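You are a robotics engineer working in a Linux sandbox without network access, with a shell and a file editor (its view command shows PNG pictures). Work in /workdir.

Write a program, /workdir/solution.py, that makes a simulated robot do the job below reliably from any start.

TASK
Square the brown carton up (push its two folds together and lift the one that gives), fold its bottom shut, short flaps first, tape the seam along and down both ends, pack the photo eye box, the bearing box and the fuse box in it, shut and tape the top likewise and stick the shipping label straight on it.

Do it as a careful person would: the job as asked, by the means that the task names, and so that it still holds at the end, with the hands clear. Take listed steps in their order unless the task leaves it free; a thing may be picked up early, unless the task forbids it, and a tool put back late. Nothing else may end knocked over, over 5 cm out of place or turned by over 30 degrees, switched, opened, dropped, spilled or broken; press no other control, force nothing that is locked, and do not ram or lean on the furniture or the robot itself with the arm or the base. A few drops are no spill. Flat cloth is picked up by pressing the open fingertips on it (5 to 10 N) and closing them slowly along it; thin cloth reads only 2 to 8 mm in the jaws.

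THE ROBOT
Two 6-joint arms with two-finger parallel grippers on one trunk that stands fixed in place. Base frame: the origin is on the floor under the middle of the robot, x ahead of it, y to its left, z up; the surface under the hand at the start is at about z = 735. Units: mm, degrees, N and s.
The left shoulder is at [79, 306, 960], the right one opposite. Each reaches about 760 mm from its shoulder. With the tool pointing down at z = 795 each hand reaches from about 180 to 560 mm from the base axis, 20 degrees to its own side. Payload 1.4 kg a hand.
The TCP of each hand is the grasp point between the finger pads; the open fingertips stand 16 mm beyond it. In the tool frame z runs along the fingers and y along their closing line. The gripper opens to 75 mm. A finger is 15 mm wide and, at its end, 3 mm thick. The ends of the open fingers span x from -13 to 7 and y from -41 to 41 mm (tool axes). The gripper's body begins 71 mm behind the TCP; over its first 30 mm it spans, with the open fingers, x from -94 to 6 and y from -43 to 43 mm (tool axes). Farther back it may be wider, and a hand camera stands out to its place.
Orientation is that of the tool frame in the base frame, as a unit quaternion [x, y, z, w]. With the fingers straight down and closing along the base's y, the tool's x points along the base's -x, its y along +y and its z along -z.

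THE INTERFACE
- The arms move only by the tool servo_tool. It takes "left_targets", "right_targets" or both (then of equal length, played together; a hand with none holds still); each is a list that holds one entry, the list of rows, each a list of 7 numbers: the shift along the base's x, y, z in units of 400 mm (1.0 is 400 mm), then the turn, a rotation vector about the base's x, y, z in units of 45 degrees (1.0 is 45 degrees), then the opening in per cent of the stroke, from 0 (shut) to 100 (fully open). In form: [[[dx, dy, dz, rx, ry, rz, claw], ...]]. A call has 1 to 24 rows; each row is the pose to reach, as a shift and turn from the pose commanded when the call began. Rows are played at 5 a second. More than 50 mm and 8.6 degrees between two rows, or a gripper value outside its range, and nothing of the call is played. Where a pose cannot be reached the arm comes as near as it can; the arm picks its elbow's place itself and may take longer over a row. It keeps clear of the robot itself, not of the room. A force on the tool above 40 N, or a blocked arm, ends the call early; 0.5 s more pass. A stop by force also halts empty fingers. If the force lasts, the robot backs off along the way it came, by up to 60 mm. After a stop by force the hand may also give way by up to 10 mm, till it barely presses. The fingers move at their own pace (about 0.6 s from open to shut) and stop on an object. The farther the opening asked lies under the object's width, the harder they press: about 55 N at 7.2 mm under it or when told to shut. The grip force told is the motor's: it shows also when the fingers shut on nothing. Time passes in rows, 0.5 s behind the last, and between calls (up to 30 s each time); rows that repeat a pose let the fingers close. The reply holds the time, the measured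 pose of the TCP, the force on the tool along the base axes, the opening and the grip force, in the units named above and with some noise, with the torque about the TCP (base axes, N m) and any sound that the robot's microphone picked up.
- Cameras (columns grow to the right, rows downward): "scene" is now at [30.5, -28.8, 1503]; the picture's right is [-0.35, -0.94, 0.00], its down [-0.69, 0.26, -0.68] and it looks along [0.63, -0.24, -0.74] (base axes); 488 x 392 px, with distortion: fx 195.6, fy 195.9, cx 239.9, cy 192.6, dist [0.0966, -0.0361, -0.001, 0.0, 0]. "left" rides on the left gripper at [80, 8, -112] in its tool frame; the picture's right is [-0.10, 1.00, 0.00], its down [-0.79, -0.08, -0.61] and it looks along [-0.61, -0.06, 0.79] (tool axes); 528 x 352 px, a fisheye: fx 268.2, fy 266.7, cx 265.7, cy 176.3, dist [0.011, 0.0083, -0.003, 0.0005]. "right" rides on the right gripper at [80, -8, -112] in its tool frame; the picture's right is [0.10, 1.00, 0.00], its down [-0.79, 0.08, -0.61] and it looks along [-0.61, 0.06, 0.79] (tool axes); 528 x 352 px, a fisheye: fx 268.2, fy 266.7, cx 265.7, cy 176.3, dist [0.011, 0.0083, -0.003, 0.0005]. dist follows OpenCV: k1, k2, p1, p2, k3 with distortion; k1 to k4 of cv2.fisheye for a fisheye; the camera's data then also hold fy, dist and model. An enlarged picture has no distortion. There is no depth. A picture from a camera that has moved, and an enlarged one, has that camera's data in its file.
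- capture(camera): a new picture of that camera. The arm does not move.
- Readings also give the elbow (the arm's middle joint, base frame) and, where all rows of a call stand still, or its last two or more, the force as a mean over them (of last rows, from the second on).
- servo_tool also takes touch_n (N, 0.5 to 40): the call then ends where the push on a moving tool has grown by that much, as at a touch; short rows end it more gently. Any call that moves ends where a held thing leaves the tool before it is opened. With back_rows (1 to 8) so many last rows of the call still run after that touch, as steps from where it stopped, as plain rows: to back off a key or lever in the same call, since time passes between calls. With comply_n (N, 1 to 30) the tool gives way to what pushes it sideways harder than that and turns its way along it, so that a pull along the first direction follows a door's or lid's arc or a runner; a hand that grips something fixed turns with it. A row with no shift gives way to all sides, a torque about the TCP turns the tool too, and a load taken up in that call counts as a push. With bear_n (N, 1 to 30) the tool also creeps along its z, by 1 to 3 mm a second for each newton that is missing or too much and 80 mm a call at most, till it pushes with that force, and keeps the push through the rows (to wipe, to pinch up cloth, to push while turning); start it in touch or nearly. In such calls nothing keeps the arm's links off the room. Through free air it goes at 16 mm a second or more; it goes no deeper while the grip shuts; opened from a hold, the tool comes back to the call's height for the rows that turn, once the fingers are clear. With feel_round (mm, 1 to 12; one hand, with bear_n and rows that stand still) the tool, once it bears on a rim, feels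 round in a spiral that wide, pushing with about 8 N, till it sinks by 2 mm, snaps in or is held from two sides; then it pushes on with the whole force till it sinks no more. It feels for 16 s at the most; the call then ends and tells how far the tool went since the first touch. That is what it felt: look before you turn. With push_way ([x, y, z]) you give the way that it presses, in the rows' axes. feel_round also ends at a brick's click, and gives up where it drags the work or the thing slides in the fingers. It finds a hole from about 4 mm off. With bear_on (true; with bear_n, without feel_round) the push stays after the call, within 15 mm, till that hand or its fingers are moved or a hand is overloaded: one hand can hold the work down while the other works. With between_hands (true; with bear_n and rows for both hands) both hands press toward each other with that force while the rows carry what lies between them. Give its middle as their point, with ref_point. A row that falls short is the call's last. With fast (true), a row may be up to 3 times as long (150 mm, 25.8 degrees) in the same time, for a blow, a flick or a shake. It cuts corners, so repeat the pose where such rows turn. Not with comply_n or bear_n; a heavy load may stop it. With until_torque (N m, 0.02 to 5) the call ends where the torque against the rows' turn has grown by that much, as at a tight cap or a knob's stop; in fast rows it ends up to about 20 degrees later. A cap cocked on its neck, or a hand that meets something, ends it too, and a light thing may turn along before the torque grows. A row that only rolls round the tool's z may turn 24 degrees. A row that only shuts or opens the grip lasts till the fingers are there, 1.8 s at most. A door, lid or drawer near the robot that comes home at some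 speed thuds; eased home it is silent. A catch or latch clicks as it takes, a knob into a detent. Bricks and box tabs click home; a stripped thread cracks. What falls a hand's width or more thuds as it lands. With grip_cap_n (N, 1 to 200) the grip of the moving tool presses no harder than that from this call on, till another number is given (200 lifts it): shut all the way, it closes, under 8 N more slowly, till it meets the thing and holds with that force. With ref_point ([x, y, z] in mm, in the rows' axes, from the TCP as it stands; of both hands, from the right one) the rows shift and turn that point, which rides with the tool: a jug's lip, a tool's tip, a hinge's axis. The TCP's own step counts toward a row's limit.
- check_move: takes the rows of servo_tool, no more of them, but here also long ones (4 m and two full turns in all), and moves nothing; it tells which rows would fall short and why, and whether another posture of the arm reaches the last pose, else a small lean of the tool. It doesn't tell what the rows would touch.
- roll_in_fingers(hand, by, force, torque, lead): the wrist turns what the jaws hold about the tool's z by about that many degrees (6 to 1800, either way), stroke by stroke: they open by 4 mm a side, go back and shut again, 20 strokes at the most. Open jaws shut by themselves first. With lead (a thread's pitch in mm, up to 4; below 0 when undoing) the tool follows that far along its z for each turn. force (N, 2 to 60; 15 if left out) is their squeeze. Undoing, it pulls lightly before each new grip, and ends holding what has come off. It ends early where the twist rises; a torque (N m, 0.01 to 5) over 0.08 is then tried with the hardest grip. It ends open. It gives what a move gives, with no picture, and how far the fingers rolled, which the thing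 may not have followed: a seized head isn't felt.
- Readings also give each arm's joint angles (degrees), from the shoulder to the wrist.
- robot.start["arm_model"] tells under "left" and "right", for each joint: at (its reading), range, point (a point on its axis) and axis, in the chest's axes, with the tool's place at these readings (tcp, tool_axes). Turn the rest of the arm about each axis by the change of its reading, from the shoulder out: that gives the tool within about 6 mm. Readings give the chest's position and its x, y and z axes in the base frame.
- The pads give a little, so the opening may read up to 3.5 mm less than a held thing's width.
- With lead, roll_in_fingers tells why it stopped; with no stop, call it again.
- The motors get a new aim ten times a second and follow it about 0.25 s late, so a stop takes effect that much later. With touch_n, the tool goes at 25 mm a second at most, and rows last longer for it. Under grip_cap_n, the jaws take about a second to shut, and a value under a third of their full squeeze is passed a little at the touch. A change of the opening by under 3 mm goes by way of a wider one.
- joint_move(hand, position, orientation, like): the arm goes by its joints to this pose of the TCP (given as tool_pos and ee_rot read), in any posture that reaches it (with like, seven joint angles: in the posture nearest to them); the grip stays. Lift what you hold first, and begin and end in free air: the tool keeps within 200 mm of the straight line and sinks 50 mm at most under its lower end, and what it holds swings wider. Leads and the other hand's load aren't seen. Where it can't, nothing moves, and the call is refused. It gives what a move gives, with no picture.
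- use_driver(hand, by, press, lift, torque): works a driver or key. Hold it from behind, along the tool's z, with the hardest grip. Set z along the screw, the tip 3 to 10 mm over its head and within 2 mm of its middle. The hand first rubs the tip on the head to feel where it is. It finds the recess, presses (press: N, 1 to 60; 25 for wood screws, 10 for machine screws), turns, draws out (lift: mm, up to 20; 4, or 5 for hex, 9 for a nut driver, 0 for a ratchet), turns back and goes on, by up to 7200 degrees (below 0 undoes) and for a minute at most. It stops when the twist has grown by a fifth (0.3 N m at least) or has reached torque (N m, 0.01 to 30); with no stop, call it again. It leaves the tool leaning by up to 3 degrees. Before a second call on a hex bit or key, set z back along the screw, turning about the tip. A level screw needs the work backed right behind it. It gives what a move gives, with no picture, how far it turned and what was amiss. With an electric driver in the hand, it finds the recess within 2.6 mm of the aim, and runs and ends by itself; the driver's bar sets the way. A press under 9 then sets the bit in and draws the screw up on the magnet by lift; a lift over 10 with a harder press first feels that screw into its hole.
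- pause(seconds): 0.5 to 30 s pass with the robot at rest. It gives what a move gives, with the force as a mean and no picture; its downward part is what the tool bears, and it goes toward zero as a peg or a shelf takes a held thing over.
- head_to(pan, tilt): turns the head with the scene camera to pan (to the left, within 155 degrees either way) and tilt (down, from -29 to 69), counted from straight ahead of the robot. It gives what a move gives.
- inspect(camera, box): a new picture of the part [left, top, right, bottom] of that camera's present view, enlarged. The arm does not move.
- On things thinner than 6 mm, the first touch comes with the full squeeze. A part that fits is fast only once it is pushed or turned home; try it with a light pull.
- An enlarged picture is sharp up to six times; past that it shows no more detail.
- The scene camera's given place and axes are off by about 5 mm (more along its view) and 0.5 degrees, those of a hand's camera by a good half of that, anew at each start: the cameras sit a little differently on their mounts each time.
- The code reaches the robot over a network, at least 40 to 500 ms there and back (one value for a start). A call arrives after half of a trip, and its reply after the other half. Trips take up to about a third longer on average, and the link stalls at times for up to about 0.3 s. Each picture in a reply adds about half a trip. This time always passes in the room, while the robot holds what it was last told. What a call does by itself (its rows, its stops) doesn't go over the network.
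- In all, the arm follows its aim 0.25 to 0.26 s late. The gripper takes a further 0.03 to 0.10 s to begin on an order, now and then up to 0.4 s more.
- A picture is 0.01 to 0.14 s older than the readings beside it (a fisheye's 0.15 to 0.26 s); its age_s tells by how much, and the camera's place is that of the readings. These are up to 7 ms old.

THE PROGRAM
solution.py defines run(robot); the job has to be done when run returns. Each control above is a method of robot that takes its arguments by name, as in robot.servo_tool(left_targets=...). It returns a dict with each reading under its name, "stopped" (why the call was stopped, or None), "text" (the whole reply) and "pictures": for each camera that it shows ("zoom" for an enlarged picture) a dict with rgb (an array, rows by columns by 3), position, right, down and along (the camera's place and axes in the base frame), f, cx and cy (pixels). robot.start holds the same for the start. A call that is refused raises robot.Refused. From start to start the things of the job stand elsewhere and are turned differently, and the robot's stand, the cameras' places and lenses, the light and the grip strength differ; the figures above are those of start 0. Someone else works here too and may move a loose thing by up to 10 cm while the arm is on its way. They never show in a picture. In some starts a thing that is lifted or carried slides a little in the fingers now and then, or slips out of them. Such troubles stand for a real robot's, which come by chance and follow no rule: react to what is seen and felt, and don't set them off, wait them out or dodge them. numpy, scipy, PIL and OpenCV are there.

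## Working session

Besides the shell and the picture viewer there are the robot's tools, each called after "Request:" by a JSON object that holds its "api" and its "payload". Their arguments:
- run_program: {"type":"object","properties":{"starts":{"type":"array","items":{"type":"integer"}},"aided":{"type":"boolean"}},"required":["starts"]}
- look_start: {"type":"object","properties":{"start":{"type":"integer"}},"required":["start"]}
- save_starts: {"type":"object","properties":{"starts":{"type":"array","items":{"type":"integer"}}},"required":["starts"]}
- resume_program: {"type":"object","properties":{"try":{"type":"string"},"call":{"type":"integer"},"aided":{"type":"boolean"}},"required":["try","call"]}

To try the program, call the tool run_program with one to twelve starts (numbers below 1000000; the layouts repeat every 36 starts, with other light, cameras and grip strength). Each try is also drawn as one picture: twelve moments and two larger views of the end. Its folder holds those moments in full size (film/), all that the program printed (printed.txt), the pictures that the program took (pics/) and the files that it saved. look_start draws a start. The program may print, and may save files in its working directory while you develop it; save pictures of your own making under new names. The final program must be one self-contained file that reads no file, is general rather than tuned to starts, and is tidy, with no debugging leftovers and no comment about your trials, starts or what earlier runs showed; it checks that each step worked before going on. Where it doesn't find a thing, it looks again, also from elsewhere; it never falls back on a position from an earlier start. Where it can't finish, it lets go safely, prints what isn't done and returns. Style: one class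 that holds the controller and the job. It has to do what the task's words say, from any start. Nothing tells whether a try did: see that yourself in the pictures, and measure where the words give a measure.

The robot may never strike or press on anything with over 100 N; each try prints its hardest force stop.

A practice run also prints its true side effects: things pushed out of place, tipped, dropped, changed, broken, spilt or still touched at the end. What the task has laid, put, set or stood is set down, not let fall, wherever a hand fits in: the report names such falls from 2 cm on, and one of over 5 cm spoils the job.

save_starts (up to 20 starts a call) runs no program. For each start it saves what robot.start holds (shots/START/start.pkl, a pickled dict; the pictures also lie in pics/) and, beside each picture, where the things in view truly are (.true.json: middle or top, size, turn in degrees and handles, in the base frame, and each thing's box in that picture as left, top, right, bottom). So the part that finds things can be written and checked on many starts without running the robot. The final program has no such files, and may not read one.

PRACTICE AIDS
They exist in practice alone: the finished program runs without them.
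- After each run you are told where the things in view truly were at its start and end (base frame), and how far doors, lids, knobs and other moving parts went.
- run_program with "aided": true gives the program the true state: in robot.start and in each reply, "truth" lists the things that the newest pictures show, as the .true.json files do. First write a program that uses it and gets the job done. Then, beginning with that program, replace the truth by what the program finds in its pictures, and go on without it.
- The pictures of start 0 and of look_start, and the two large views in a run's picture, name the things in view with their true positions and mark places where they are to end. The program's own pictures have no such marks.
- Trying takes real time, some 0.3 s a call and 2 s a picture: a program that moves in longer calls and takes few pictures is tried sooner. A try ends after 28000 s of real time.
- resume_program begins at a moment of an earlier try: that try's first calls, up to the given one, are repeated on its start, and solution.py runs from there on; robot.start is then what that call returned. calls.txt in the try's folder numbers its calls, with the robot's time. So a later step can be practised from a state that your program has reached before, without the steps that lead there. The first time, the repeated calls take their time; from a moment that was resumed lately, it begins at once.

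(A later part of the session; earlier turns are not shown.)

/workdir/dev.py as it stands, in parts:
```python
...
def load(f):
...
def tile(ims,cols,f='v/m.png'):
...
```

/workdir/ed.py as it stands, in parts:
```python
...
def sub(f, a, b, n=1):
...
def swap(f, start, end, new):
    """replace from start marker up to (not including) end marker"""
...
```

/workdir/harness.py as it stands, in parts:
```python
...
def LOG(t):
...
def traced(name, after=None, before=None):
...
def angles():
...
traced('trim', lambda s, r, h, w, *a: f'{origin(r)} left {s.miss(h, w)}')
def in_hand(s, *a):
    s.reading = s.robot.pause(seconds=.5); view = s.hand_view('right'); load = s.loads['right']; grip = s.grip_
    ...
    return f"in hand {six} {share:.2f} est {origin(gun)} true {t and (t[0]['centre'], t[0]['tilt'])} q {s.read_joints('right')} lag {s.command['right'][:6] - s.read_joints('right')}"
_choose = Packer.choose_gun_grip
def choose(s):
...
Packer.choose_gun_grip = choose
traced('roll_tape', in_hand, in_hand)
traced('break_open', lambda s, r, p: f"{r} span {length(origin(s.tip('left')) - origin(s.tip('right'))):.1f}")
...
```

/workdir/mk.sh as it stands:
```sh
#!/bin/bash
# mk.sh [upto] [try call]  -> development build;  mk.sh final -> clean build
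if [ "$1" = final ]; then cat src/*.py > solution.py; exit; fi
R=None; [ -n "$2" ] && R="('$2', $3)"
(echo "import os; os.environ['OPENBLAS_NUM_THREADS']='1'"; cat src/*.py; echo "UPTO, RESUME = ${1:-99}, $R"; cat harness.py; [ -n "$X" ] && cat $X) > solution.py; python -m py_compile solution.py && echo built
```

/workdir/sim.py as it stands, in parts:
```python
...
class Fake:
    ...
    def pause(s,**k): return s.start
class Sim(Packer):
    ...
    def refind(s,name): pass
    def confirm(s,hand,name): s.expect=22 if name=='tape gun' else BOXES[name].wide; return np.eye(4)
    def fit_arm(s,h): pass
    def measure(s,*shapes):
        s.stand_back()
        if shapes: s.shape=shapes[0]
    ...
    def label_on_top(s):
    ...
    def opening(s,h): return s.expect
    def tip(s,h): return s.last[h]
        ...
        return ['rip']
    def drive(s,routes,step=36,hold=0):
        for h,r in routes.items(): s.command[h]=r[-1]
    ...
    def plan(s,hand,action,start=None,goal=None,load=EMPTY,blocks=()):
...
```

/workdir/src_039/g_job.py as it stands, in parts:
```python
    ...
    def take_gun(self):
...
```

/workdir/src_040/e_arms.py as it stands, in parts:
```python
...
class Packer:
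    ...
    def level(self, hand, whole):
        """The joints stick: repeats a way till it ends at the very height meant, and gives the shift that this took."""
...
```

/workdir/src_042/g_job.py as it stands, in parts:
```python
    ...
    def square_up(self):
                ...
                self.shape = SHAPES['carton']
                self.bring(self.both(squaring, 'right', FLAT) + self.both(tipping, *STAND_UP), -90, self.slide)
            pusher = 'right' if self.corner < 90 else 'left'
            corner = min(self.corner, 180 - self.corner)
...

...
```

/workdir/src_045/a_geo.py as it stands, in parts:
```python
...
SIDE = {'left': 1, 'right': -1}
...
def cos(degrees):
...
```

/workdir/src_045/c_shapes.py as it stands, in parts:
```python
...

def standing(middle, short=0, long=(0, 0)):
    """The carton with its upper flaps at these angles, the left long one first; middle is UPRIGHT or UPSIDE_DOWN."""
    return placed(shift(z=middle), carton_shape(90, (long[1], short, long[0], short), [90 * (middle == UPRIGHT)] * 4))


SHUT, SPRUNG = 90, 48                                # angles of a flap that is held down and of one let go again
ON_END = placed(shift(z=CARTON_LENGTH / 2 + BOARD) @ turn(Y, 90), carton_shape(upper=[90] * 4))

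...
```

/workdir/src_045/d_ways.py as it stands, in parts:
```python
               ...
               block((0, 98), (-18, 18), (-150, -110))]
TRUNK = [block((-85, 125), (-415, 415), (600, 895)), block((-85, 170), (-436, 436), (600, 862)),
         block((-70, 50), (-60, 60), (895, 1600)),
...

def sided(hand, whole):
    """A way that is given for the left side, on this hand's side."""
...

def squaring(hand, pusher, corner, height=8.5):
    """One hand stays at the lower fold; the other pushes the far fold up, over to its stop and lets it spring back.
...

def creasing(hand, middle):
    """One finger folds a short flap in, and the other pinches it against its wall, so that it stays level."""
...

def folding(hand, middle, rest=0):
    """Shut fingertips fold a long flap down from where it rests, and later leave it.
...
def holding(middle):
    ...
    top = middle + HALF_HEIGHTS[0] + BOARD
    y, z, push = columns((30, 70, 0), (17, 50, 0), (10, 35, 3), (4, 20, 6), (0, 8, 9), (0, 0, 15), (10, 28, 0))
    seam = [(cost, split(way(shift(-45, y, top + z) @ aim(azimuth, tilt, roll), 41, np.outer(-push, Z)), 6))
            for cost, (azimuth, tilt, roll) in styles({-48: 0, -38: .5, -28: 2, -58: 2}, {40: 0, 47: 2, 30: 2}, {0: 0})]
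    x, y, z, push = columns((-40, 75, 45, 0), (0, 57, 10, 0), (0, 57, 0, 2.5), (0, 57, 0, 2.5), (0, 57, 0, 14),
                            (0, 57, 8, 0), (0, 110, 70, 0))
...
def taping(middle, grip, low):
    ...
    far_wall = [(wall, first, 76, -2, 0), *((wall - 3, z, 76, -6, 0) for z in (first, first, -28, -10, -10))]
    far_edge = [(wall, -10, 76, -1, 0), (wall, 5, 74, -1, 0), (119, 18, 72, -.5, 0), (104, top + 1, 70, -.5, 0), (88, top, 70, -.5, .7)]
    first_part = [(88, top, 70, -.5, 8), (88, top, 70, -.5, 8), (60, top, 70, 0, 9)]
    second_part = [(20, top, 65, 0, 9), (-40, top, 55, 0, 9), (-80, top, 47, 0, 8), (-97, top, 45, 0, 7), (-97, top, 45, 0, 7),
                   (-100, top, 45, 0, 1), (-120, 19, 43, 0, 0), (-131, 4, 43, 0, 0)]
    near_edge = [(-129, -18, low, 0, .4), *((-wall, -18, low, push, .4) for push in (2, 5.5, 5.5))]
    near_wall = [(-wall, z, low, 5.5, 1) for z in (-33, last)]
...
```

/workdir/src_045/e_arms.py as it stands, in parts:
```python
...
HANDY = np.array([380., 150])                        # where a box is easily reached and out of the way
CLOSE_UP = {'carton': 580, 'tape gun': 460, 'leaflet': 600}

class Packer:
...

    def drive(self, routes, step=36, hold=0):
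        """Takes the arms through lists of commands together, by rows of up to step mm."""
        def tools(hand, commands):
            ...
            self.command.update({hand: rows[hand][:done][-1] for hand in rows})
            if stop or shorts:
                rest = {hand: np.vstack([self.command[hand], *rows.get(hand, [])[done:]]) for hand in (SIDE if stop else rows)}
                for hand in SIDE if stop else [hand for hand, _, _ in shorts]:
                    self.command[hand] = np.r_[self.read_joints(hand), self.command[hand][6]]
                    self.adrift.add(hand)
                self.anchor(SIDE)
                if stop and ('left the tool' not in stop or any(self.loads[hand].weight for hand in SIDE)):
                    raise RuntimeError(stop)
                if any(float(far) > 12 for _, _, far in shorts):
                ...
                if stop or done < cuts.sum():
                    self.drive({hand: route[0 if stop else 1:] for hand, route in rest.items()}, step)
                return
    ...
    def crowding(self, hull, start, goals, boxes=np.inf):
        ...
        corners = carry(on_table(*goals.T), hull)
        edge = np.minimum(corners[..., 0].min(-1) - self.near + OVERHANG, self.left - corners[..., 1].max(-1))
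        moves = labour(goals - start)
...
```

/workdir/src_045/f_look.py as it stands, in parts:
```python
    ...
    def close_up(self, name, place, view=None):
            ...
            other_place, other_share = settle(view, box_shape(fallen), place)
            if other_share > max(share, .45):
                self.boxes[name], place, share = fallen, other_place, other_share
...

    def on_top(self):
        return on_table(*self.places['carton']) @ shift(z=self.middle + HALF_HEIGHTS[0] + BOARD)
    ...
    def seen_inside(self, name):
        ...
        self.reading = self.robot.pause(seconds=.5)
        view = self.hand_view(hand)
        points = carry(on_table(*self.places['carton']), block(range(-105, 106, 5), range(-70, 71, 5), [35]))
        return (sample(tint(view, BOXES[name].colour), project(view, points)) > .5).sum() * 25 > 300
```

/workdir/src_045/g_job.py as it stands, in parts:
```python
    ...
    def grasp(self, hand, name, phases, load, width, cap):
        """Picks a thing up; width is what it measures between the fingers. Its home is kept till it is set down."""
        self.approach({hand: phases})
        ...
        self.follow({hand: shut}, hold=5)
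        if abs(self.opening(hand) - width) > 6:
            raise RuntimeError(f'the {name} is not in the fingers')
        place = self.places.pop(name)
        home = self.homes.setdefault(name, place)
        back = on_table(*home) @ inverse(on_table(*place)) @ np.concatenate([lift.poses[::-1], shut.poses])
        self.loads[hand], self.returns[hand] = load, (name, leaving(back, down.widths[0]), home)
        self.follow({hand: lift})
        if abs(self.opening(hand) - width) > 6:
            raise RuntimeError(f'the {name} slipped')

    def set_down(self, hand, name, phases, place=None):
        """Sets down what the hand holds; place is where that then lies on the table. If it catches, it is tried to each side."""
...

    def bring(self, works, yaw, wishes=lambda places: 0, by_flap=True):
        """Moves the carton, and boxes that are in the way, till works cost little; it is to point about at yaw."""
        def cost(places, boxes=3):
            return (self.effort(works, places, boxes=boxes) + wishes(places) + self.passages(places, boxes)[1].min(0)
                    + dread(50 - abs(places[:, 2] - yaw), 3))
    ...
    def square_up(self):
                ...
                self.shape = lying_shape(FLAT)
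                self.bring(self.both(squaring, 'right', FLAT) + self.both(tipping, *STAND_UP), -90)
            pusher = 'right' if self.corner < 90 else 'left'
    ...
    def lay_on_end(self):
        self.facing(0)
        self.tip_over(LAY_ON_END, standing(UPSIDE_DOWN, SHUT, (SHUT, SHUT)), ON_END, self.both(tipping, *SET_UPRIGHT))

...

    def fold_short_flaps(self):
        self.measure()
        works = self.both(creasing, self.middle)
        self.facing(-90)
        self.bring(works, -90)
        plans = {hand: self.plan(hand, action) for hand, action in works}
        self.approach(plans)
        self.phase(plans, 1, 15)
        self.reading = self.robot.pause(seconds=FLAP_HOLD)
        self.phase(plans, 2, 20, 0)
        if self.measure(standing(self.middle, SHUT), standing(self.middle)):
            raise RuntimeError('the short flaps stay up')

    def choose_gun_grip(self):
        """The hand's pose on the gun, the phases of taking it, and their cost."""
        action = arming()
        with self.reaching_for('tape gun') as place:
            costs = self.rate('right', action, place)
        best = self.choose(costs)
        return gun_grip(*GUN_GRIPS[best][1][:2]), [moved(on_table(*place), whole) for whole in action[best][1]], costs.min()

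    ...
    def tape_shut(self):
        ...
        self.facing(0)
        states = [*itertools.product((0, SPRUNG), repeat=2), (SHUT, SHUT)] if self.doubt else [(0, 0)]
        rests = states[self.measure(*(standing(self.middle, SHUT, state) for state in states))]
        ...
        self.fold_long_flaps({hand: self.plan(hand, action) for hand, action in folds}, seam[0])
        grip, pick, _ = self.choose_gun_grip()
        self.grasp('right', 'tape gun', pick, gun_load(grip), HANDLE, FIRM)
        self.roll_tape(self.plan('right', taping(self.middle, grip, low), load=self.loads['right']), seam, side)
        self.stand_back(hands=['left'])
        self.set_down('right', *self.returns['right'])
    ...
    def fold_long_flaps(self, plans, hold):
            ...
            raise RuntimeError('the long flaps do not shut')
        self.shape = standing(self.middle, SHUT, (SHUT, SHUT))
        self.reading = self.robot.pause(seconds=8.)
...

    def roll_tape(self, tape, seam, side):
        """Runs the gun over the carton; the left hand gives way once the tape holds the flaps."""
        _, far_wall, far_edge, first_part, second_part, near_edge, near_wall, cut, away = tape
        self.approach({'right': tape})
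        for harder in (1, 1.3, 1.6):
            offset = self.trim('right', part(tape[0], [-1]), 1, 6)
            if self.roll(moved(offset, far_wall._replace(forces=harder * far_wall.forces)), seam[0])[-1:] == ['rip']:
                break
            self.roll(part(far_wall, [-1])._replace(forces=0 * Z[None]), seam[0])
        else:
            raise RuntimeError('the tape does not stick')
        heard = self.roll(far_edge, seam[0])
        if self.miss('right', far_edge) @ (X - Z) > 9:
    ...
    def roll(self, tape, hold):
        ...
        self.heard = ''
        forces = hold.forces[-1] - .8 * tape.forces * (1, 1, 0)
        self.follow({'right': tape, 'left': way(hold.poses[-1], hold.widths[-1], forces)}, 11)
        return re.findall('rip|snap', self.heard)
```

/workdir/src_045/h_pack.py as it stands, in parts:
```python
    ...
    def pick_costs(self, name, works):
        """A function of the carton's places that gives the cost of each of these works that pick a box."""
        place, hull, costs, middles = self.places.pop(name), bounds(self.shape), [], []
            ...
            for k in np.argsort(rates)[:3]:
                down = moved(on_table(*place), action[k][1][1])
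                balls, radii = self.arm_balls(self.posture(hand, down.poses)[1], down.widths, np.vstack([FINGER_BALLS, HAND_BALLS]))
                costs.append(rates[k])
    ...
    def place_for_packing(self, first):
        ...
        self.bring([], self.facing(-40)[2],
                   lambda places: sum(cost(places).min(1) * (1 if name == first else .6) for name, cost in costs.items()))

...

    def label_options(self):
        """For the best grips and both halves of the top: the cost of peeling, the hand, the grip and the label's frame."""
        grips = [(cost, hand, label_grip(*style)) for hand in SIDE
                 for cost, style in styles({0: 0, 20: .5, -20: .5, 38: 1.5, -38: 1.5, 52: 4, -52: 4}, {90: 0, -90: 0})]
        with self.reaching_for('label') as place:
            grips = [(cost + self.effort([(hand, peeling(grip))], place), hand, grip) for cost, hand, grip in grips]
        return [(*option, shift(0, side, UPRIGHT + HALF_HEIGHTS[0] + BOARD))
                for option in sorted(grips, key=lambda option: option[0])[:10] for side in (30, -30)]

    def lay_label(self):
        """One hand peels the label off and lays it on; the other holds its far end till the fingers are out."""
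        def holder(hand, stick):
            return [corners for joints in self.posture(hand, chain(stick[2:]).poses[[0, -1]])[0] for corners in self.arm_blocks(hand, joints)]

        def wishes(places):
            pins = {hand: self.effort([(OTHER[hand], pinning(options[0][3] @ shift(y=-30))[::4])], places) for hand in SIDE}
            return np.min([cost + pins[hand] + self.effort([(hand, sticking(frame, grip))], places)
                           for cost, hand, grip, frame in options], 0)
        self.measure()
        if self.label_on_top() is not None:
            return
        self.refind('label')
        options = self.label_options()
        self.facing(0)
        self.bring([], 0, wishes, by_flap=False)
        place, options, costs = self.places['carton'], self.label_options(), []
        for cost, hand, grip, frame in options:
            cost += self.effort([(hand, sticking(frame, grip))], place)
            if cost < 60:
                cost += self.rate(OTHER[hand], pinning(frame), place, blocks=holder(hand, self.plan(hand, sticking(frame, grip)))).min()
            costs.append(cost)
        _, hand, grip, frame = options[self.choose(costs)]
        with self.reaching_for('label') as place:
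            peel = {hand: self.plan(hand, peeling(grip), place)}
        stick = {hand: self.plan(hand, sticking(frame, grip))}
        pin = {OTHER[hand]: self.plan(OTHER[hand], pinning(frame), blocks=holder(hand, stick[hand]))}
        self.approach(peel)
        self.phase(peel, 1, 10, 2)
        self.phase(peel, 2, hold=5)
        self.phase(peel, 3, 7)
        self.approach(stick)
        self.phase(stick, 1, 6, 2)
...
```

View /workdir/v/m.png

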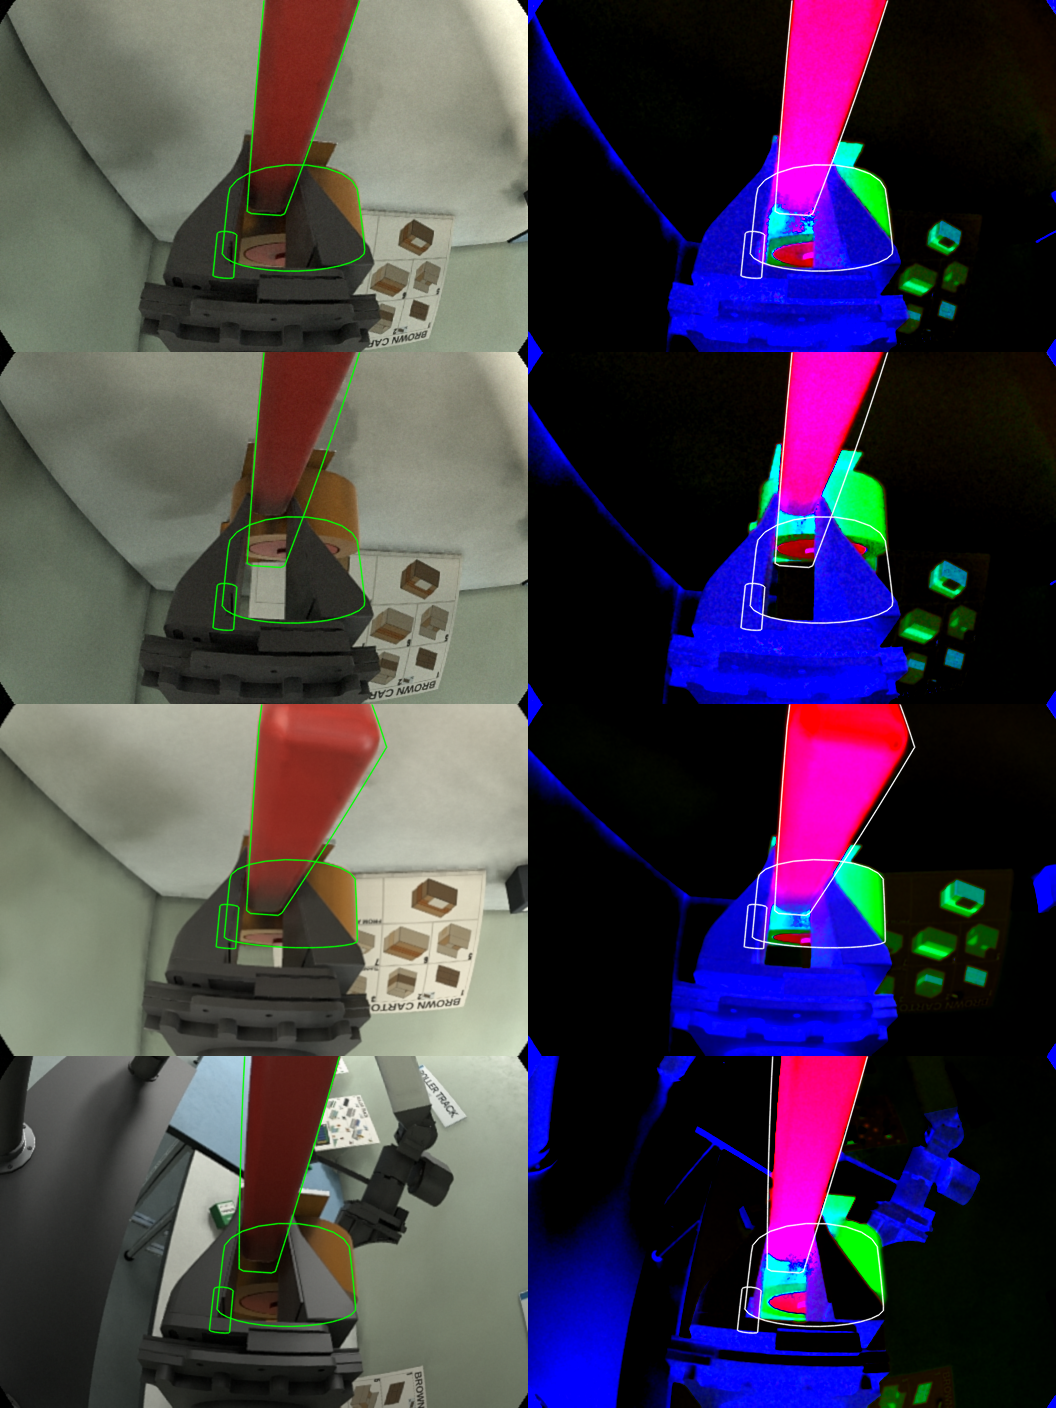

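```bash
cd /workdir && cat > g1.py <<'EOF'
from dev import *
import re
out=[]
for f in sorted(glob.glob('runs/04[25]_*/gun_*.pkl'),key=lambda f:(f.split('/')[1],int(re.findall(r'gun_(\d+)',f)[0]))):
    view,gun=pickle.load(open(f,'rb'))
    xs=np.arange(-75,-8,.5)
    red=sample(tint(view,'red'),project(view,carry(gun,block(xs,(-22,-18,-14),[16])))).reshape(-1,3).mean(1)
    end=xs[np.argmax(np.r_[red[:-1],0]<.5)]
    m=paint(view,placed(gun,GUN[:1]))
    out.append(f'{f[5:8]}/{f[14:-4].replace("gun_","")} {end:.0f} {-75+red[xs<-16].sum()/2:.0f} {cv2.mean(tint(view,"red"),m)[0]:.2f}')
for i in range(0,len(out),4): print(' | '.join(out[i:i+4]))
EOF
python g1.py
```

```text
042/12/173 -49 -47 0.91 | 042/12/193 -32 -32 0.96 | 042/16/227 -58 -52 0.93 | 042/16/249 -32 -47 0.94
042/16/392 -58 -52 0.91 | 042/16/412 -70 -59 0.91 | 042/19/202 -55 -52 0.92 | 042/19/251 -56 -53 0.91
042/19/272 -38 -41 0.94 | 042/19/532 -56 -55 0.91 | 042/19/552 -46 -46 0.95 | 042/25/180 -53 -50 0.91
042/25/201 -38 -41 0.92 | 042/25/341 -52 -47 0.91 | 042/25/362 -34 -41 0.93 | 042/27/197 -46 -43 0.94
042/27/220 -46 -43 0.94 | 042/28/159 -50 -47 0.94 | 042/28/210 -40 -37 0.91 | 042/3/165 -72 -55 0.96
042/3/186 -74 -72 0.86 | 042/3/346 -75 -63 0.93 | 042/3/395 -75 -65 0.94 | 042/30/167 -48 -50 0.91
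042/30/187 -37 -37 0.95 | 042/30/363 -42 -46 0.95 | 042/30/383 -34 -34 0.97 | 042/34/196 -66 -62 0.85
042/8/181 -48 -49 0.96 | 042/8/202 -33 -39 0.96 | 042/8/334 -48 -47 0.96 | 042/8/355 -44 -46 0.94
045/1/184 -26 -27 0.98 | 045/1/210 -25 -25 0.97 | 045/1/359 -28 -30 0.94 | 045/1/383 -30 -30 0.94
045/11/251 -31 -32 0.92 | 045/11/319 -32 -33 0.91 | 045/11/377 -34 -40 0.92 | 045/11/403 -30 -34 0.95
045/12/186 -27 -27 0.96 | 045/12/210 -28 -28 0.96 | 045/12/398 -30 -30 0.94 | 045/12/423 -30 -31 0.95
045/16/254 -34 -36 0.91 | 045/16/278 -34 -37 0.91 | 045/16/480 -34 -36 0.92 | 045/16/505 -28 -29 0.93
045/19/209 -29 -29 0.95 | 045/19/254 -75 -61 0.73 | 045/28/163 -27 -27 0.94 | 045/28/187 -30 -30 0.94
045/28/372 -34 -34 0.91 | 045/28/396 -36 -36 0.91 | 045/3/197 -40 -43 0.88 | 045/3/223 -40 -40 0.88
045/3/431 -44 -45 0.86 | 045/3/455 -54 -54 0.84 | 045/32/239 -24 -26 0.97 | 045/32/266 -24 -24 0.98
045/32/423 -18 -21 0.99 | 045/32/447 -18 -19 1.00 | 045/34/257 -54 -52 0.92 | 045/34/346 -55 -55 0.90
045/34/372 -39 -41 0.92 | 045/34/624 -46 -45 0.88 | 045/34/648 -34 -34 0.94 | 045/4/233 -23 -23 0.99
045/4/259 -22 -23 0.99 | 045/4/486 -32 -32 0.93 | 045/4/510 -34 -33 0.93
```

```bash
cd /workdir && cat > g1.py <<'EOF'
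from dev import *
import re
out=[]
fs=sorted(glob.glob('runs/04[25]_*/gun_*.pkl'),key=lambda f:(f.split('/')[1],int(re.findall(r'gun_(\d+)',f)[0])))
def hub(view,gun):
    # rows of red in the gap between the fingers, beyond the handle
    xs=np.arange(-40,100,1.)
    red=sample(tint(view,'red'),project(view,carry(gun,block(xs,(-12,-8,-4),[24.4])))).reshape(-1,3).mean(1)
    return xs,red
prev=None; rows=[]
for f in fs:
    view,gun=pickle.load(open(f,'rb'))
    near=cv2.dilate(paint(view,placed(gun,GUN)),np.ones((41,41),np.uint8))
    m=(tint(view,'red')>.4)*near>0
    n=int(re.findall(r'gun_(\d+)',f)[0])
    if prev and prev[0]==f.split('/')[1] and n-prev[1]<50:
        out.append(f'{f[5:8]}/{f[14:-4].replace("gun_","")} {(m&prev[2]).sum()/(m|prev[2]).sum():.2f}')
    prev=f.split('/')[1],n,m
    px=project(view,carry(gun,np.array([[-21.5,-18,16.]])))[0].astype(int)
    if '045' in f: rows.append(np.hstack([view['rgb'][px[1]-100:px[1]+80,px[0]-25:px[0]+25,::-1]]))
for i in range(0,len(out),6): print(' | '.join(out[i:i+6]))
tile([np.clip(r*1.5,0,255).astype(np.uint8) for r in rows],20)
EOF
python g1.py
```

```text
042/12/193 0.90 | 042/16/249 0.94 | 042/16/412 0.93 | 042/19/251 0.97 | 042/19/272 0.85 | 042/19/552 0.86
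042/25/201 0.94 | 042/25/362 0.94 | 042/27/220 0.93 | 042/3/186 0.84 | 042/3/395 0.93 | 042/30/187 0.86
042/30/383 0.90 | 042/8/202 0.95 | 042/8/355 0.96 | 045/1/210 0.93 | 045/1/383 0.93 | 045/11/403 0.92
045/12/210 0.93 | 045/12/423 0.92 | 045/16/278 0.92 | 045/16/505 0.93 | 045/19/254 0.67 | 045/28/187 0.88
045/28/396 0.91 | 045/3/223 0.91 | 045/3/455 0.90 | 045/32/266 0.91 | 045/32/447 0.92 | 045/34/372 0.91
045/34/648 0.82 | 045/4/259 0.97 | 045/4/510 0.90
```

View /workdir/v/m.png

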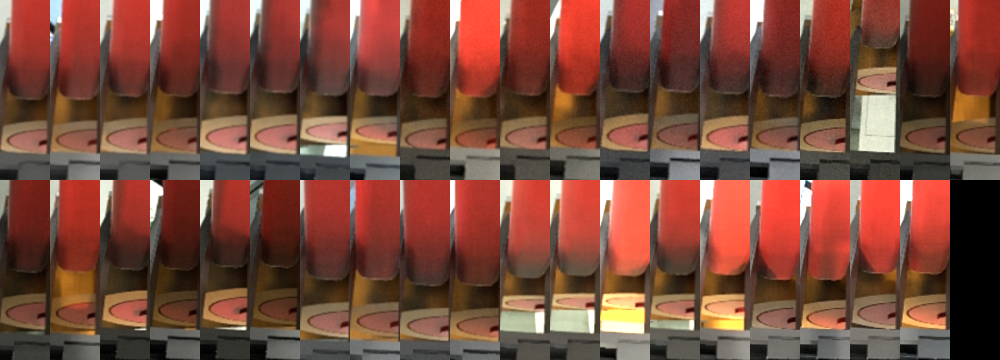

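```bash
cd /workdir && cat > g1.py <<'EOF'
from dev import *
import re
fs=sorted(glob.glob('runs/04[25]_*/gun_*.pkl'),key=lambda f:(f.split('/')[1],int(re.findall(r'gun_(\d+)',f)[0])))
def feat(view,kind):
    c=view['chroma']
    if kind==0: return c.imag.astype(np.float32)
    if kind==1: return np.diff(np.log(view['light']),axis=0).astype(np.float32)
    if kind==2: return np.dstack([np.diff(np.log(view['light']),axis=0),3*np.diff(c.imag,axis=0)]).astype(np.float32)
for kind in (0,1,2):
  prev=None; out=[]
  for f in fs:
    view,gun=pickle.load(open(f,'rb'))
    n=int(re.findall(r'gun_(\d+)',f)[0])
    x,y=project(view,carry(gun,np.array([[-21.5,-18,16.]])))[0].astype(int)
    F=feat(view,kind)
    if prev and prev[0]==f.split('/')[1] and n-prev[1]<50:
        T=prev[2][y-20:y+42,x-12:x+12]
        s=cv2.matchTemplate(F[y-20-70:y+42+30,x-12-4:x+12+4],T,cv2.TM_CCOEFF_NORMED)
        i,j=np.unravel_index(s.argmax(),s.shape)
        out.append(f'{f[5:8]}/{f[14:-4].replace("gun_","")} {i-70} {s.max():.2f}')
    prev=f.split('/')[1],n,F
  for i in range(0,len(out),7): print(' | '.join(out[i:i+7]))
  print()
EOF
python g1.py
```

```text
042/12/193 0 0.83 | 042/16/249 0 0.87 | 042/16/412 -1 0.81 | 042/19/251 -1 0.90 | 042/19/272 0 0.69 | 042/19/552 0 0.70 | 042/25/201 0 0.93
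042/25/362 0 0.94 | 042/27/220 0 0.88 | 042/3/186 1 0.86 | 042/3/395 -1 0.93 | 042/30/187 0 0.92 | 042/30/383 0 0.89 | 042/8/202 0 0.93
042/8/355 -1 0.94 | 045/1/210 0 0.96 | 045/1/383 0 0.95 | 045/11/403 0 0.93 | 045/12/210 0 0.97 | 045/12/423 0 0.96 | 045/16/278 0 0.91
045/16/505 2 0.88 | 045/19/254 -54 0.78 | 045/28/187 0 0.82 | 045/28/396 0 0.91 | 045/3/223 0 0.88 | 045/3/455 0 0.94 | 045/32/266 0 0.97
045/32/447 1 0.97 | 045/34/372 0 0.75 | 045/34/648 2 0.61 | 045/4/259 0 0.93 | 045/4/510 0 0.88

042/12/193 0 0.46 | 042/16/249 0 0.85 | 042/16/412 0 0.82 | 042/19/251 -1 0.91 | 042/19/272 0 0.80 | 042/19/552 0 0.82 | 042/25/201 0 0.51
042/25/362 0 0.67 | 042/27/220 0 0.83 | 042/3/186 0 0.91 | 042/3/395 -1 0.92 | 042/30/187 0 0.87 | 042/30/383 0 0.84 | 042/8/202 0 0.72
042/8/355 0 0.75 | 045/1/210 0 0.93 | 045/1/383 0 0.87 | 045/11/403 0 0.91 | 045/12/210 0 0.82 | 045/12/423 0 0.73 | 045/16/278 0 0.85
045/16/505 2 0.79 | 045/19/254 -52 0.37 | 045/28/187 0 0.46 | 045/28/396 0 0.53 | 045/3/223 0 0.90 | 045/3/455 0 0.87 | 045/32/266 0 0.87
045/32/447 0 0.88 | 045/34/372 0 0.94 | 045/34/648 0 0.95 | 045/4/259 0 0.89 | 045/4/510 0 0.84

042/12/193 0 0.46 | 042/16/249 0 0.76 | 042/16/412 0 0.76 | 042/19/251 -1 0.84 | 042/19/272 0 0.67 | 042/19/552 0 0.67 | 042/25/201 0 0.57
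042/25/362 0 0.66 | 042/27/220 0 0.75 | 042/3/186 0 0.79 | 042/3/395 -1 0.90 | 042/30/187 0 0.79 | 042/30/383 0 0.75 | 042/8/202 0 0.68
042/8/355 0 0.72 | 045/1/210 0 0.85 | 045/1/383 0 0.82 | 045/11/403 0 0.88 | 045/12/210 0 0.72 | 045/12/423 0 0.68 | 045/16/278 0 0.75
045/16/505 2 0.66 | 045/19/254 -52 0.31 | 045/28/187 0 0.41 | 045/28/396 0 0.53 | 045/3/223 0 0.85 | 045/3/455 0 0.86 | 045/32/266 0 0.83
045/32/447 0 0.81 | 045/34/372 0 0.83 | 045/34/648 0 0.85 | 045/4/259 0 0.80 | 045/4/510 0 0.79
```

```bash
cd /workdir && cat > e46.py <<'EOF'
from ed import *
# 1 drive
sub('e','''    def drive(self, routes, step=36, hold=0):
        """Takes the arms through lists of commands together, by rows of up to step mm."""''','''    def harmless(self, stop):
        """Whether a stop came of empty fingers leaving the card, or of the friction in an arm that is where it should be."""
        if 'left the tool' in stop:
            return not any(load.weight for load in self.loads.values())
        return 'force' in stop and all(length(origin(arm_frames(hand, self.command[hand][:6])[6] - self.read_pose(hand))) < 15
                                       for hand in SIDE if f'{hand} hand' in stop)

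    def drive(self, routes, step=36, hold=0, patience=2):
        """Takes the arms through lists of commands together, by rows of up to step mm."""''')
sub('e','''            if stop or shorts:
                rest =''','''            if stop or shorts:
                patience -= 'force' in stop
                fatal = stop and (patience < 0 or not self.harmless(stop))
                rest =''')
sub('e','''                if stop and ('left the tool' not in stop or any(self.loads[hand].weight for hand in SIDE)):
''','''                if fatal:
''')
sub('e','''for hand, route in rest.items()}, step)''','''for hand, route in rest.items()}, step, 0, patience)''')
# 2 squaring place
sub('e','''corners[..., 0].min(-1) - self.near + OVERHANG,''','''corners[..., 0].min(-1) - max(self.near - OVERHANG, TRUNK_FRONT),''')
sub('d','''TRUNK = [block((-85, 125), (-415, 415), (600, 895)), block((-85, 170), (-436, 436), (600, 862)),''','''TRUNK_FRONT = 170.
TRUNK = [block((-85, 125), (-415, 415), (600, 895)), block((-85, TRUNK_FRONT), (-436, 436), (600, 862)),''')
sub('d','''def squaring(hand, pusher''','''# Points of the wall that leans out while the lying carton is bent beyond square.
SWEEP = carry(shift(-CARTON_LENGTH / 2) @ turn(Y, 43), block((-40, -75, -110), np.linspace(-120, 120, 5), [0]))


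def squaring(hand, pusher''')
sub('g','''    def bring(self, works, yaw, wishes=lambda places: 0, by_flap=True):''','''    def bring(self, works, yaw, wishes=lambda places, boxes: 0, by_flap=True):''')
sub('g','''+ wishes(places) +''','''+ wishes(places, boxes) +''')
sub('g','''                self.bring(self.both(squaring, 'right', FLAT) + self.both(tipping, *STAND_UP), -90)''','''                self.bring(self.both(squaring, 'right', FLAT) + self.both(tipping, *STAND_UP), -90,
                           lambda places, boxes: self.hindrance(carry(on_table(*places.T), SWEEP)[:, None], 8, boxes))''')
sub('h','''lambda places: sum(cost(places)''','''lambda places, _: sum(cost(places)''')
# 3 short flaps
sub('c','''def standing(middle, short=0, long=(0, 0)):
    """The carton with its upper flaps at these angles, the left long one first; middle is UPRIGHT or UPSIDE_DOWN."""
    return placed(shift(z=middle), carton_shape(90, (long[1], short, long[0], short), [90 * (middle == UPRIGHT)] * 4))


SHUT, SPRUNG = 90, 48                                # angles of a flap that is held down and of one let go again
''','''OPEN, SHUT = (0, 0), (90, 90)                        # angles of a pair of flaps; first that of the left hand's flap
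SPRUNG = 48                                          # angle of a flap that was held down and let go again


def standing(middle, short=OPEN, long=OPEN):
    """The carton with its upper flaps at these angles; middle is UPRIGHT or UPSIDE_DOWN."""
    upper = long[1], short[1], long[0], short[0]
    return placed(shift(z=middle), carton_shape(90, upper, [90 * (middle == UPRIGHT)] * 4))


''')
sub('g','''standing(UPSIDE_DOWN, SHUT, (SHUT, SHUT))''','''standing(UPSIDE_DOWN, SHUT, SHUT)''')
sub('g','''standing(self.middle, SHUT, (SHUT, SHUT))''','''standing(self.middle, SHUT, SHUT)''')
sub('g','''repeat=2), (SHUT, SHUT)] if self.doubt else [(0, 0)]''','''repeat=2), SHUT] if self.doubt else [OPEN]''')
swap('d','def creasing(','def folding(','''def creasing(hand, middle, rest=0):
    """One finger folds a short flap in, and the other pinches it against its wall, so that it stays level.

    Before that the right hand backs the wall under its flap, for the left hand's turn.
    """
    backing = [(0, -10, 10), (0, -10, 1), (0, -10, 10)] if hand == 'right' else [(0, 56, 10)] * 3
    angle, radius, off = columns((0, 96, 35), (0, 56, 10), *backing, (0, 56, 10),
                                 *((a, 56 - a / 26, 1.5) for a in (0, 10, 20, 35, 50, 70, 90, 110, 120, 130, 140, 150, 162)),
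                                 *((a, 52, 6.5) for a in (140, 125, 110, 90, 70, 50)), (50, 52, 45))
    tilt, back = np.interp(angle, (0, 90, 140), (28, 22, 16)), off > 2
    y, z, inward = flap_point(CARTON_LENGTH / 2, middle + HALF_HEIGHTS[1], angle, radius, off)
    pinch = (CARTON_LENGTH / 2 - y + 1.9 + 8 * (angle < 145)) / cos(tilt)
    width = np.minimum(75, pinch + (75 - pinch) * np.interp(angle, (110, 140), (1, 0)) + 10 * back)
    forces = inward * (np.interp(angle - rest, (0, 20, 90), (0, 4.6, 4)) * (angle < 145) * ~back)[:, None]
    finger = shift(0, y, z) @ turn(X, -tilt) @ shift(y=width / 2 + 1.5)
    action = [(cost, split(moved(ACROSS, sided(hand, way(shift(x) @ finger @ aim(0, lean, roll), width, forces))), 2, 4, 6, 19))
              for cost, (lean, roll, x) in styles({8: 0, -5: 0, 20: 1, 32: 3}, {0: 0, 180: 0}, {-35: 0, -15: 0, 10: 0, 35: 0, 55: 1})]
    return clear_of([corners for _, corners in placed(shift(z=middle), carton_shape())[1::6]], action, most=6)


''')
sub('d','''def sided(hand, whole):''','''def against(hold, other):
    """A hand stays where its way ends, and holds the carton against the other hand's way."""
    return way(hold.poses[-1], hold.widths[-1], hold.forces[-1] - .8 * other.forces * (X + Y))


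def sided(hand, whole):''')
swap('g','    def fold_short_flaps(','    def choose_gun_grip(','''    def fold_short_flaps(self):
        """The hands take turns: one creases its flap while the other holds the carton."""
        self.facing(-90)
        states = [*itertools.product((0, SPRUNG, 90), repeat=2)] if self.doubt else [OPEN]
        rests = states[self.measure(*(standing(self.middle, state) for state in states))]
        works = [(hand, creasing(hand, self.middle, rest)) for hand, rest in zip(SIDE, rests)]
        self.bring(works, -90)
        plans = {hand: self.plan(hand, action) for hand, action in works}
        self.approach(plans)
        for hand, hold in ('left', plans['right'][1]), ('right', plans['left'][3]):
            self.phase({'right': plans['right']}, 1 if hand == 'left' else 2)
            self.follow({hand: plans[hand][3], OTHER[hand]: against(hold, plans[hand][3])}, 15)
            if length(self.miss(hand, plans[hand][3])) > 22:
                raise RuntimeError('a short flap does not fold')
        self.reading = self.robot.pause(seconds=FLAP_HOLD)
        self.phase(plans, 4, 20, 0)
        if self.measure(standing(self.middle, SHUT), standing(self.middle)):
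            raise RuntimeError('the short flaps stay up')

''')
# 4 tape
sub('d','''(104, top + 1, 70, -.5, 0), (88, top, 70, -.5, .7)]
    first_part = [(88, top, 70, -.5, 8), (88, top, 70, -.5, 8), (60, top, 70, 0, 9)]''','''(106, top + 1, 70, -.5, 0), (96, top, 70, -.5, .7)]
    first_part = [(84, top, 70, -.8, 3), (74, top, 70, -.8, 7), (58, top, 70, -.5, 9)]''')
sub('d','''near_edge = [(-129, -18, low, 0, .4), *((-wall, -18, low, push, .4) for push in (2, 5.5, 5.5))]''','''near_edge = [(-129, -14, low, 0, .4), (-wall, -17, low, 2, .4), (-wall, -20, low, 5.5, .4), (-wall, -23, low, 5.5, .4)]''')
sub('d','''(0, 0, 15), (10, 28, 0))''','''(0, 0, 15), (22, 14, 0))''')
sub('d','''columns((-40, 75, 45, 0),''','''columns((-40, 75, 30, 0),''')
sub('g','''        forces = hold.forces[-1] - .8 * tape.forces * (1, 1, 0)
        self.follow({'right': tape, 'left': way(hold.poses[-1], hold.widths[-1], forces)}, 11)''','''        self.follow({'right': tape, 'left': against(hold, tape)}, 11)''')
sub('g','''        grip, pick, _ = self.choose_gun_grip()
        self.grasp('right', 'tape gun', pick, gun_load(grip), HANDLE, FIRM)
        self.roll_tape(self.plan('right', taping(self.middle, grip, low), load=self.loads['right']), seam, side)
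''','''        self.roll_tape(self.take_gun(low), seam, side)
''')
sub('g','''    def roll_tape(self, tape, seam, side):''','''    def take_gun(self, low):
        """Takes the gun behind the carton and gives the phases of taping; if it slides in the fingers, it is taken anew."""
        for _ in range(3):
            grip, pick, _ = self.choose_gun_grip()
            seated = self.grasp('right', 'tape gun', pick, gun_load(grip), HANDLE, FIRM)
            tape = self.plan('right', taping(self.middle, grip, low), load=self.loads['right'])
            self.approach({'right': tape})
            if self.gun_slide(seated) < 8:
                return tape
            self.set_down('right', *self.returns['right'])
            self.stand_back(PARKED, ['right'])
            self.refind('tape gun')
        raise RuntimeError('the tape gun slides in the fingers')

    def roll_tape(self, tape, seam, side):''')
sub('g','''        self.approach({'right': tape})
        for harder in (1, 1.3, 1.6):
            offset = self.trim('right', part(tape[0], [-1]), 1, 6)
            if self.roll(moved(offset, far_wall._replace(forces=harder * far_wall.forces)), seam[0])[-1:] == ['rip']:
                break
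''','''        for harder in (1, 1.3, 1.6):
            offset = self.trim('right', part(tape[0], [-1]), 1, 6)
            if self.roll(moved(offset, far_wall._replace(forces=harder * far_wall.forces)), seam[0])[-1:] == ['rip']:
                break
            if length(self.miss('right', far_wall)) > 25:
                self.roll(part(tape[0], [-1, 0]), seam[0])
                raise RuntimeError('the roller does not meet the wall')
''')
sub('g','''        """Picks a thing up; width is what it measures between the fingers. Its home is kept till it is set down."""''','''        """Picks up a thing that is so wide, and gives a picture of it in the fingers. Its home is kept till it is set down."""''')
sub('g','''        if abs(self.opening(hand) - width) > 6:
            raise RuntimeError(f'the {name} is not in the fingers')
        place = self.places.pop(name)
        home =''','''        if abs(self.opening(hand) - width) > 6:
            if name in BOXES and abs(self.opening(hand) - self.boxes[name].high) < 4:
                self.boxes[name] = on_its_side(self.boxes[name])
            raise RuntimeError(f'the {name} is not in the fingers')
        seated, place = self.hand_view(hand), self.places.pop(name)
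        home =''')
sub('g','''        self.follow({hand: lift})
        if abs(self.opening(hand) - width) > 6:
            raise RuntimeError(f'the {name} slipped')
''','''        self.follow({hand: lift})
        if abs(self.opening(hand) - width) > 6:
            raise RuntimeError(f'the {name} slipped')
        return seated
''')
sub('f','''    def on_top(self):''','''    def gun_slide(self, before):
        """By how many pixels the end of the gun's handle and its hub have moved between the fingers since that picture."""
        self.reading = self.robot.pause(seconds=.5)
        view = self.hand_view('right')
        x, y = project(view, origin(self.tip('right') @ shift(-27, 0, -23))).astype(int)
        strip = before['chroma'].imag[y - 20:y + 42, x - 12:x + 12]
        scores = cv2.matchTemplate(view['chroma'].imag[y - 90:y + 72, x - 16:x + 16].astype(np.float32),
                                   strip.astype(np.float32), cv2.TM_CCOEFF_NORMED).max(1)
        return abs(scores.argmax() - 70) if scores.max() > .35 else np.inf

    def on_top(self):''')
# 5 packing
sub('f','''if other_share > max(share, .45):''','''if other_share > max(share + .08, .45):''')
sub('f','''        view = self.hand_view(hand)
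        points = carry(on_table(*self.places['carton']), block(range(-105''','''        view = self.hand_view(hand)
        self.stand_back()
        points = carry(on_table(*self.places['carton']), block(range(-105''')
sub('h','''                down = moved(on_table(*place), action[k][1][1])
                balls, radii = self.arm_balls(self.posture(hand, down.poses)[1], down.widths, np.vstack([FINGER_BALLS, HAND_BALLS]))''','''                whole = moved(on_table(*place), chain(action[k][1]))
                balls, radii = self.arm_balls(self.posture(hand, whole.poses)[1], whole.widths, np.vstack([FINGER_BALLS, HAND_BALLS]))''')
sub('h','''these works that pick a box.''','''these works that pick a thing up.''')
# 6 label
swap('h','    def label_options(','        with self.reaching_for(\'label\') as place:\n            peel =','''    def label_options(self):
        """The grips that peel best, each for both halves of the top: their own cost, the hand, the grip and the label's frame."""
        grips = [(cost, hand, label_grip(*style)) for hand in SIDE
                 for cost, style in styles({0: 0, 20: .5, -20: .5, 38: 1.5, -38: 1.5, 52: 4, -52: 4}, {90: 0, -90: 0})]
        peels = self.pick_costs('label', [(hand, peeling(grip)) for _, hand, grip in grips])(NOWHERE)[0]
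        return [(*grips[k], shift(0, side, UPRIGHT + HALF_HEIGHTS[0] + BOARD))
                for k in np.argsort(peels + [cost for cost, _, _ in grips])[:10] for side in (30, -30)]

    def lay_label(self):
        """One hand peels the label off and lays it on; the other holds its far end till the fingers are out."""
        def holder(hand, stick):
            return [corners for joints in self.posture(hand, chain(stick[2:]).poses[[0, -1]])[0] for corners in self.arm_blocks(hand, joints)]

        def option_costs(places):
            return peels(places).T + [cost + self.effort([(hand, sticking(frame, grip))], places) for cost, hand, grip, frame in options]

        def wishes(places, _):
            pins = {hand: self.effort([(OTHER[hand], pinning(options[0][3] @ shift(y=-30))[::4])], places) for hand in SIDE}
            return (option_costs(places) + [pins[hand] for _, hand, _, _ in options]).min(0)
        self.measure()
        if self.label_on_top() is not None:
            return
        self.refind('label')
        options = self.label_options()
        peels = self.pick_costs('label', [(hand, peeling(grip)) for _, hand, grip, _ in options])
        self.facing(0)
        self.bring([], 0, wishes, by_flap=False)
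        place = self.places['carton']
        costs = option_costs(place[None])[:, 0]
        for k in np.nonzero(costs < 60)[0]:
            _, hand, grip, frame = options[k]
            blocks = holder(hand, self.plan(hand, sticking(frame, grip)))
            costs[k] += min(self.rate(OTHER[hand], pinning(frame), place, blocks=blocks).min(), 60 - costs[k])
        _, hand, grip, frame = options[self.choose(costs)]
''')
sub('h','''        self.phase(peel, 1, 10, 2)
''','''        self.phase(peel, 1, 10, 2)
        if length(self.miss(hand, peel[hand][1])) > 12:
            raise RuntimeError('the hand does not get to the label')
''')
sub('e','''CLOSE_UP =''','''NOWHERE = np.array([[-5000., 0, 0]])                 # a place where the carton would hinder nothing
CLOSE_UP =''')
# harness
sub('harness.py','''traced('roll_tape', in_hand, in_hand)''','''traced('gun_slide', lambda s, r, b: f'{r}')
_set_down = Packer.set_down
def set_down(s, hand, name, phases, place=None):
    follow, n = s.follow, [0]
    def spy(ways, *a, **k):
        follow(ways, *a, **k)
        if a == (10, 2) and (origin(s.tip(hand)) - origin(phases[0].poses[-1]))[2] >= 11 and not n[0]:
            n[0] = 1; s.zoom(origin(s.tip(hand)) + 60 * Z, 450); s.hand_view(hand)
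            LOG(f'HIGH {name} q {s.read_joints(hand)} lag {s.command[hand][:6] - s.read_joints(hand)} local {six_of(inverse(on_table(*s.places["carton"])) @ s.tip(hand) @ inverse(DOWN))} {angles()}')
    s.follow = spy
    try: return _set_down(s, hand, name, phases, place)
    finally: del s.follow
Packer.set_down = set_down''')
swap('harness.py','def in_hand(','_choose = ','')
sub('sim.py','''    def fit_arm(s,h): pass''','''    def fit_arm(s,h): pass
    def hand_view(s,h): pass
    def gun_slide(s,b): return 0''')
sub('sim.py','def drive(s,routes,step=36,hold=0):','def drive(s,routes,step=36,hold=0,patience=2):')
EOF
python e46.py; ./mk.sh; (timeout 500 python sim.py "[27,16]" 1 > /tmp/a.txt 2>&1 &  timeout 500 python sim.py "[26,3]" 1 > /tmp/b.txt 2>&1; wait); cat /tmp/a.txt /tmp/b.txt | cut -c1-220
```

```text
built
27 find the things         0.0s
27 locate the hands        0.1s views 8 8
27 make room               0.7s BOX photo [384. 171.  74.] BOX beari [ 281.  186. -278.]
27 square the carton up   19.3s l1 r0 slide [ 384. -278. -103.] l0 r0 slide [ 348. -277.  -90.] l18 r20
27 stand it bottom up      2.2s l0 r2 tip [ 355. -204. -100.]
27 fold the short flaps o  1.6s l0 r1
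27 fold the long flaps an 10.4s r1 drag [ 355. -175.   -6.] l0 r0 shove78 [ 450. -172.   -5.] l6 l2 l1 r1 r2
27 lay it on end           2.5s l1 r0 tip [ 430. -186.   -6.]
27 set it upright          1.0s l2 r0 tip [ 348. -218.    1.]
27 pack the photo eye box 10.5s BOX photo [ 286.  -22. -114.] r0 r2
27 pack the bearing box    9.0s l1 r0 shove78 [ 332. -187.    8.] l0 l4
27 pack the fuse box       0.5s r0 r1
27 fold the short flaps o  3.2s r0 drag [ 336. -193.  -96.] l0 r0
27 fold the long flaps an  5.2s r0 drag [ 336. -171.   -2.] r0 drag [ 473. -168.   -2.] l6 l3 l1 r1 r4
27 put the tape gun back   0.0s
27 lay the label on        2.4s r0 l6
27 press the label on      0.0s r0
27 done worst 20 square the carton up rows 1663
16 find the things         0.0s
16 locate the hands        0.0s views 8 8
16 make room               0.7s BOX photo [302. 167.  68.] BOX beari [ 322.   70. -250.]
16 square the carton up   19.6s BOX beari [559. 154. -13.] l1 r0 slide [326. -92. -92.] l5 r4
16 stand it bottom up      2.1s l0 r1 tip [326. -92. -92.]
16 fold the short flaps o  1.5s l0 r0
16 fold the long flaps an 15.2s BOX fuse  [ 645.  146. -378.] l0 r1 shove113 [331. -65.  69.] r1 drag [342.  -2.  24.] l0 l1 l0 r1 r8
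16 lay it on end           2.9s l1 r0 tip [331. -80.   2.]
16 set it upright          1.0s l1 r0 tip [331. -80.   2.]
16 pack the photo eye box  0.5s l0 l4
16 pack the bearing box    5.8s l6 l3
16 pack the fuse box       5.6s BOX fuse  [ 374.  148. -327.] r0 r1
16 fold the short flaps o  2.8s r0 drag [327. -80. -93.] l0 r0
16 fold the long flaps an  7.4s r0 drag [ 327. -184.   -4.] l3 r0 shove78 [ 438. -184.   -4.] l16 r0 shove78 [ 475. -184.   -4.] l8 l4 l1 r1 r4
16 put the tape gun back   0.0s
16 lay the label on        2.3s l0 r0
16 press the label on      0.0s r0
16 done worst 16 fold the long flaps an rows 1771
26 find the things         0.0s
26 locate the hands        0.1s views 8 8
26 make room               0.3s BOX photo [431. 181. -67.]
26 square the carton up   25.3s BOX beari [552. 123. -96.] l2 r1 slide [ 393. -270. -106.] l0 r0 slide [ 354. -287.  -93.] l15 r18
26 stand it bottom up      2.1s l0 r2 tip [ 355. -206. -100.]
26 fold the short flaps o  1.4s l0 r1
26 fold the long flaps an 10.7s r1 drag [ 355. -176.   -6.] l0 r0 shove78 [ 448. -173.   -5.] l6 l2 l1 r1 r2
26 lay it on end           2.6s l0 r0 tip [ 336. -203.   -2.]
26 set it upright          1.0s l1 r0 tip [ 336. -203.   -2.]
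26 pack the photo eye box 16.0s l1 r0 shove78 [ 311. -142.    1.] l0 l4
26 pack the bearing box    0.4s l0 l3
26 pack the fuse box       0.5s r0 r1
26 fold the short flaps o  2.9s r0 drag [ 335. -173.  -98.] l0 r1
26 fold the long flaps an  5.7s r0 drag [ 335. -177.   -3.] r0 drag [ 469. -176.   -3.] l6 l3 l1 r1 r4
26 put the tape gun back   0.0s
26 lay the label on        2.2s l0 r0
26 press the label on      0.0s r0
26 done worst 18 square the carton up rows 1596
 3 find the things         0.0s
 3 locate the hands        0.1s views 8 8
 3 make room               0.7s BOX photo [385. 162.  51.] BOX beari [485. 226.  39.]
 3 square the carton up   12.6s l1 r0 slide [ 402. -210.  -90.] l3 r10
 3 stand it bottom up      2.0s l0 r2 tip [ 402. -210.  -90.]
 3 fold the short flaps o  1.5s l0 r1
 3 fold the long flaps an  7.4s r2 drag [ 435. -127.    1.] l3 l1 l0 r1 r3
 3 lay it on end           2.8s l0 r0 tip [ 435. -127.    1.]
 3 set it upright          0.9s l1 r0 tip [ 435. -127.    1.]
 3 pack the photo eye box 14.8s l1 r0 shove78 [391. -97.  13.] l0 l5
 3 pack the bearing box    0.4s l1 l4
 3 pack the fuse box       4.1s l6 l3
 3 fold the short flaps o  2.9s r0 drag [ 402.  -98. -116.] l0 r0
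 3 fold the long flaps an  3.8s r0 drag [ 465. -166.   -0.] l5 l3 l1 r1 r4
 3 put the tape gun back   0.0s
 3 lay the label on        2.0s r0 l6
 3 press the label on      0.1s r0
3 done worst 10 square the carton up rows 1476
```

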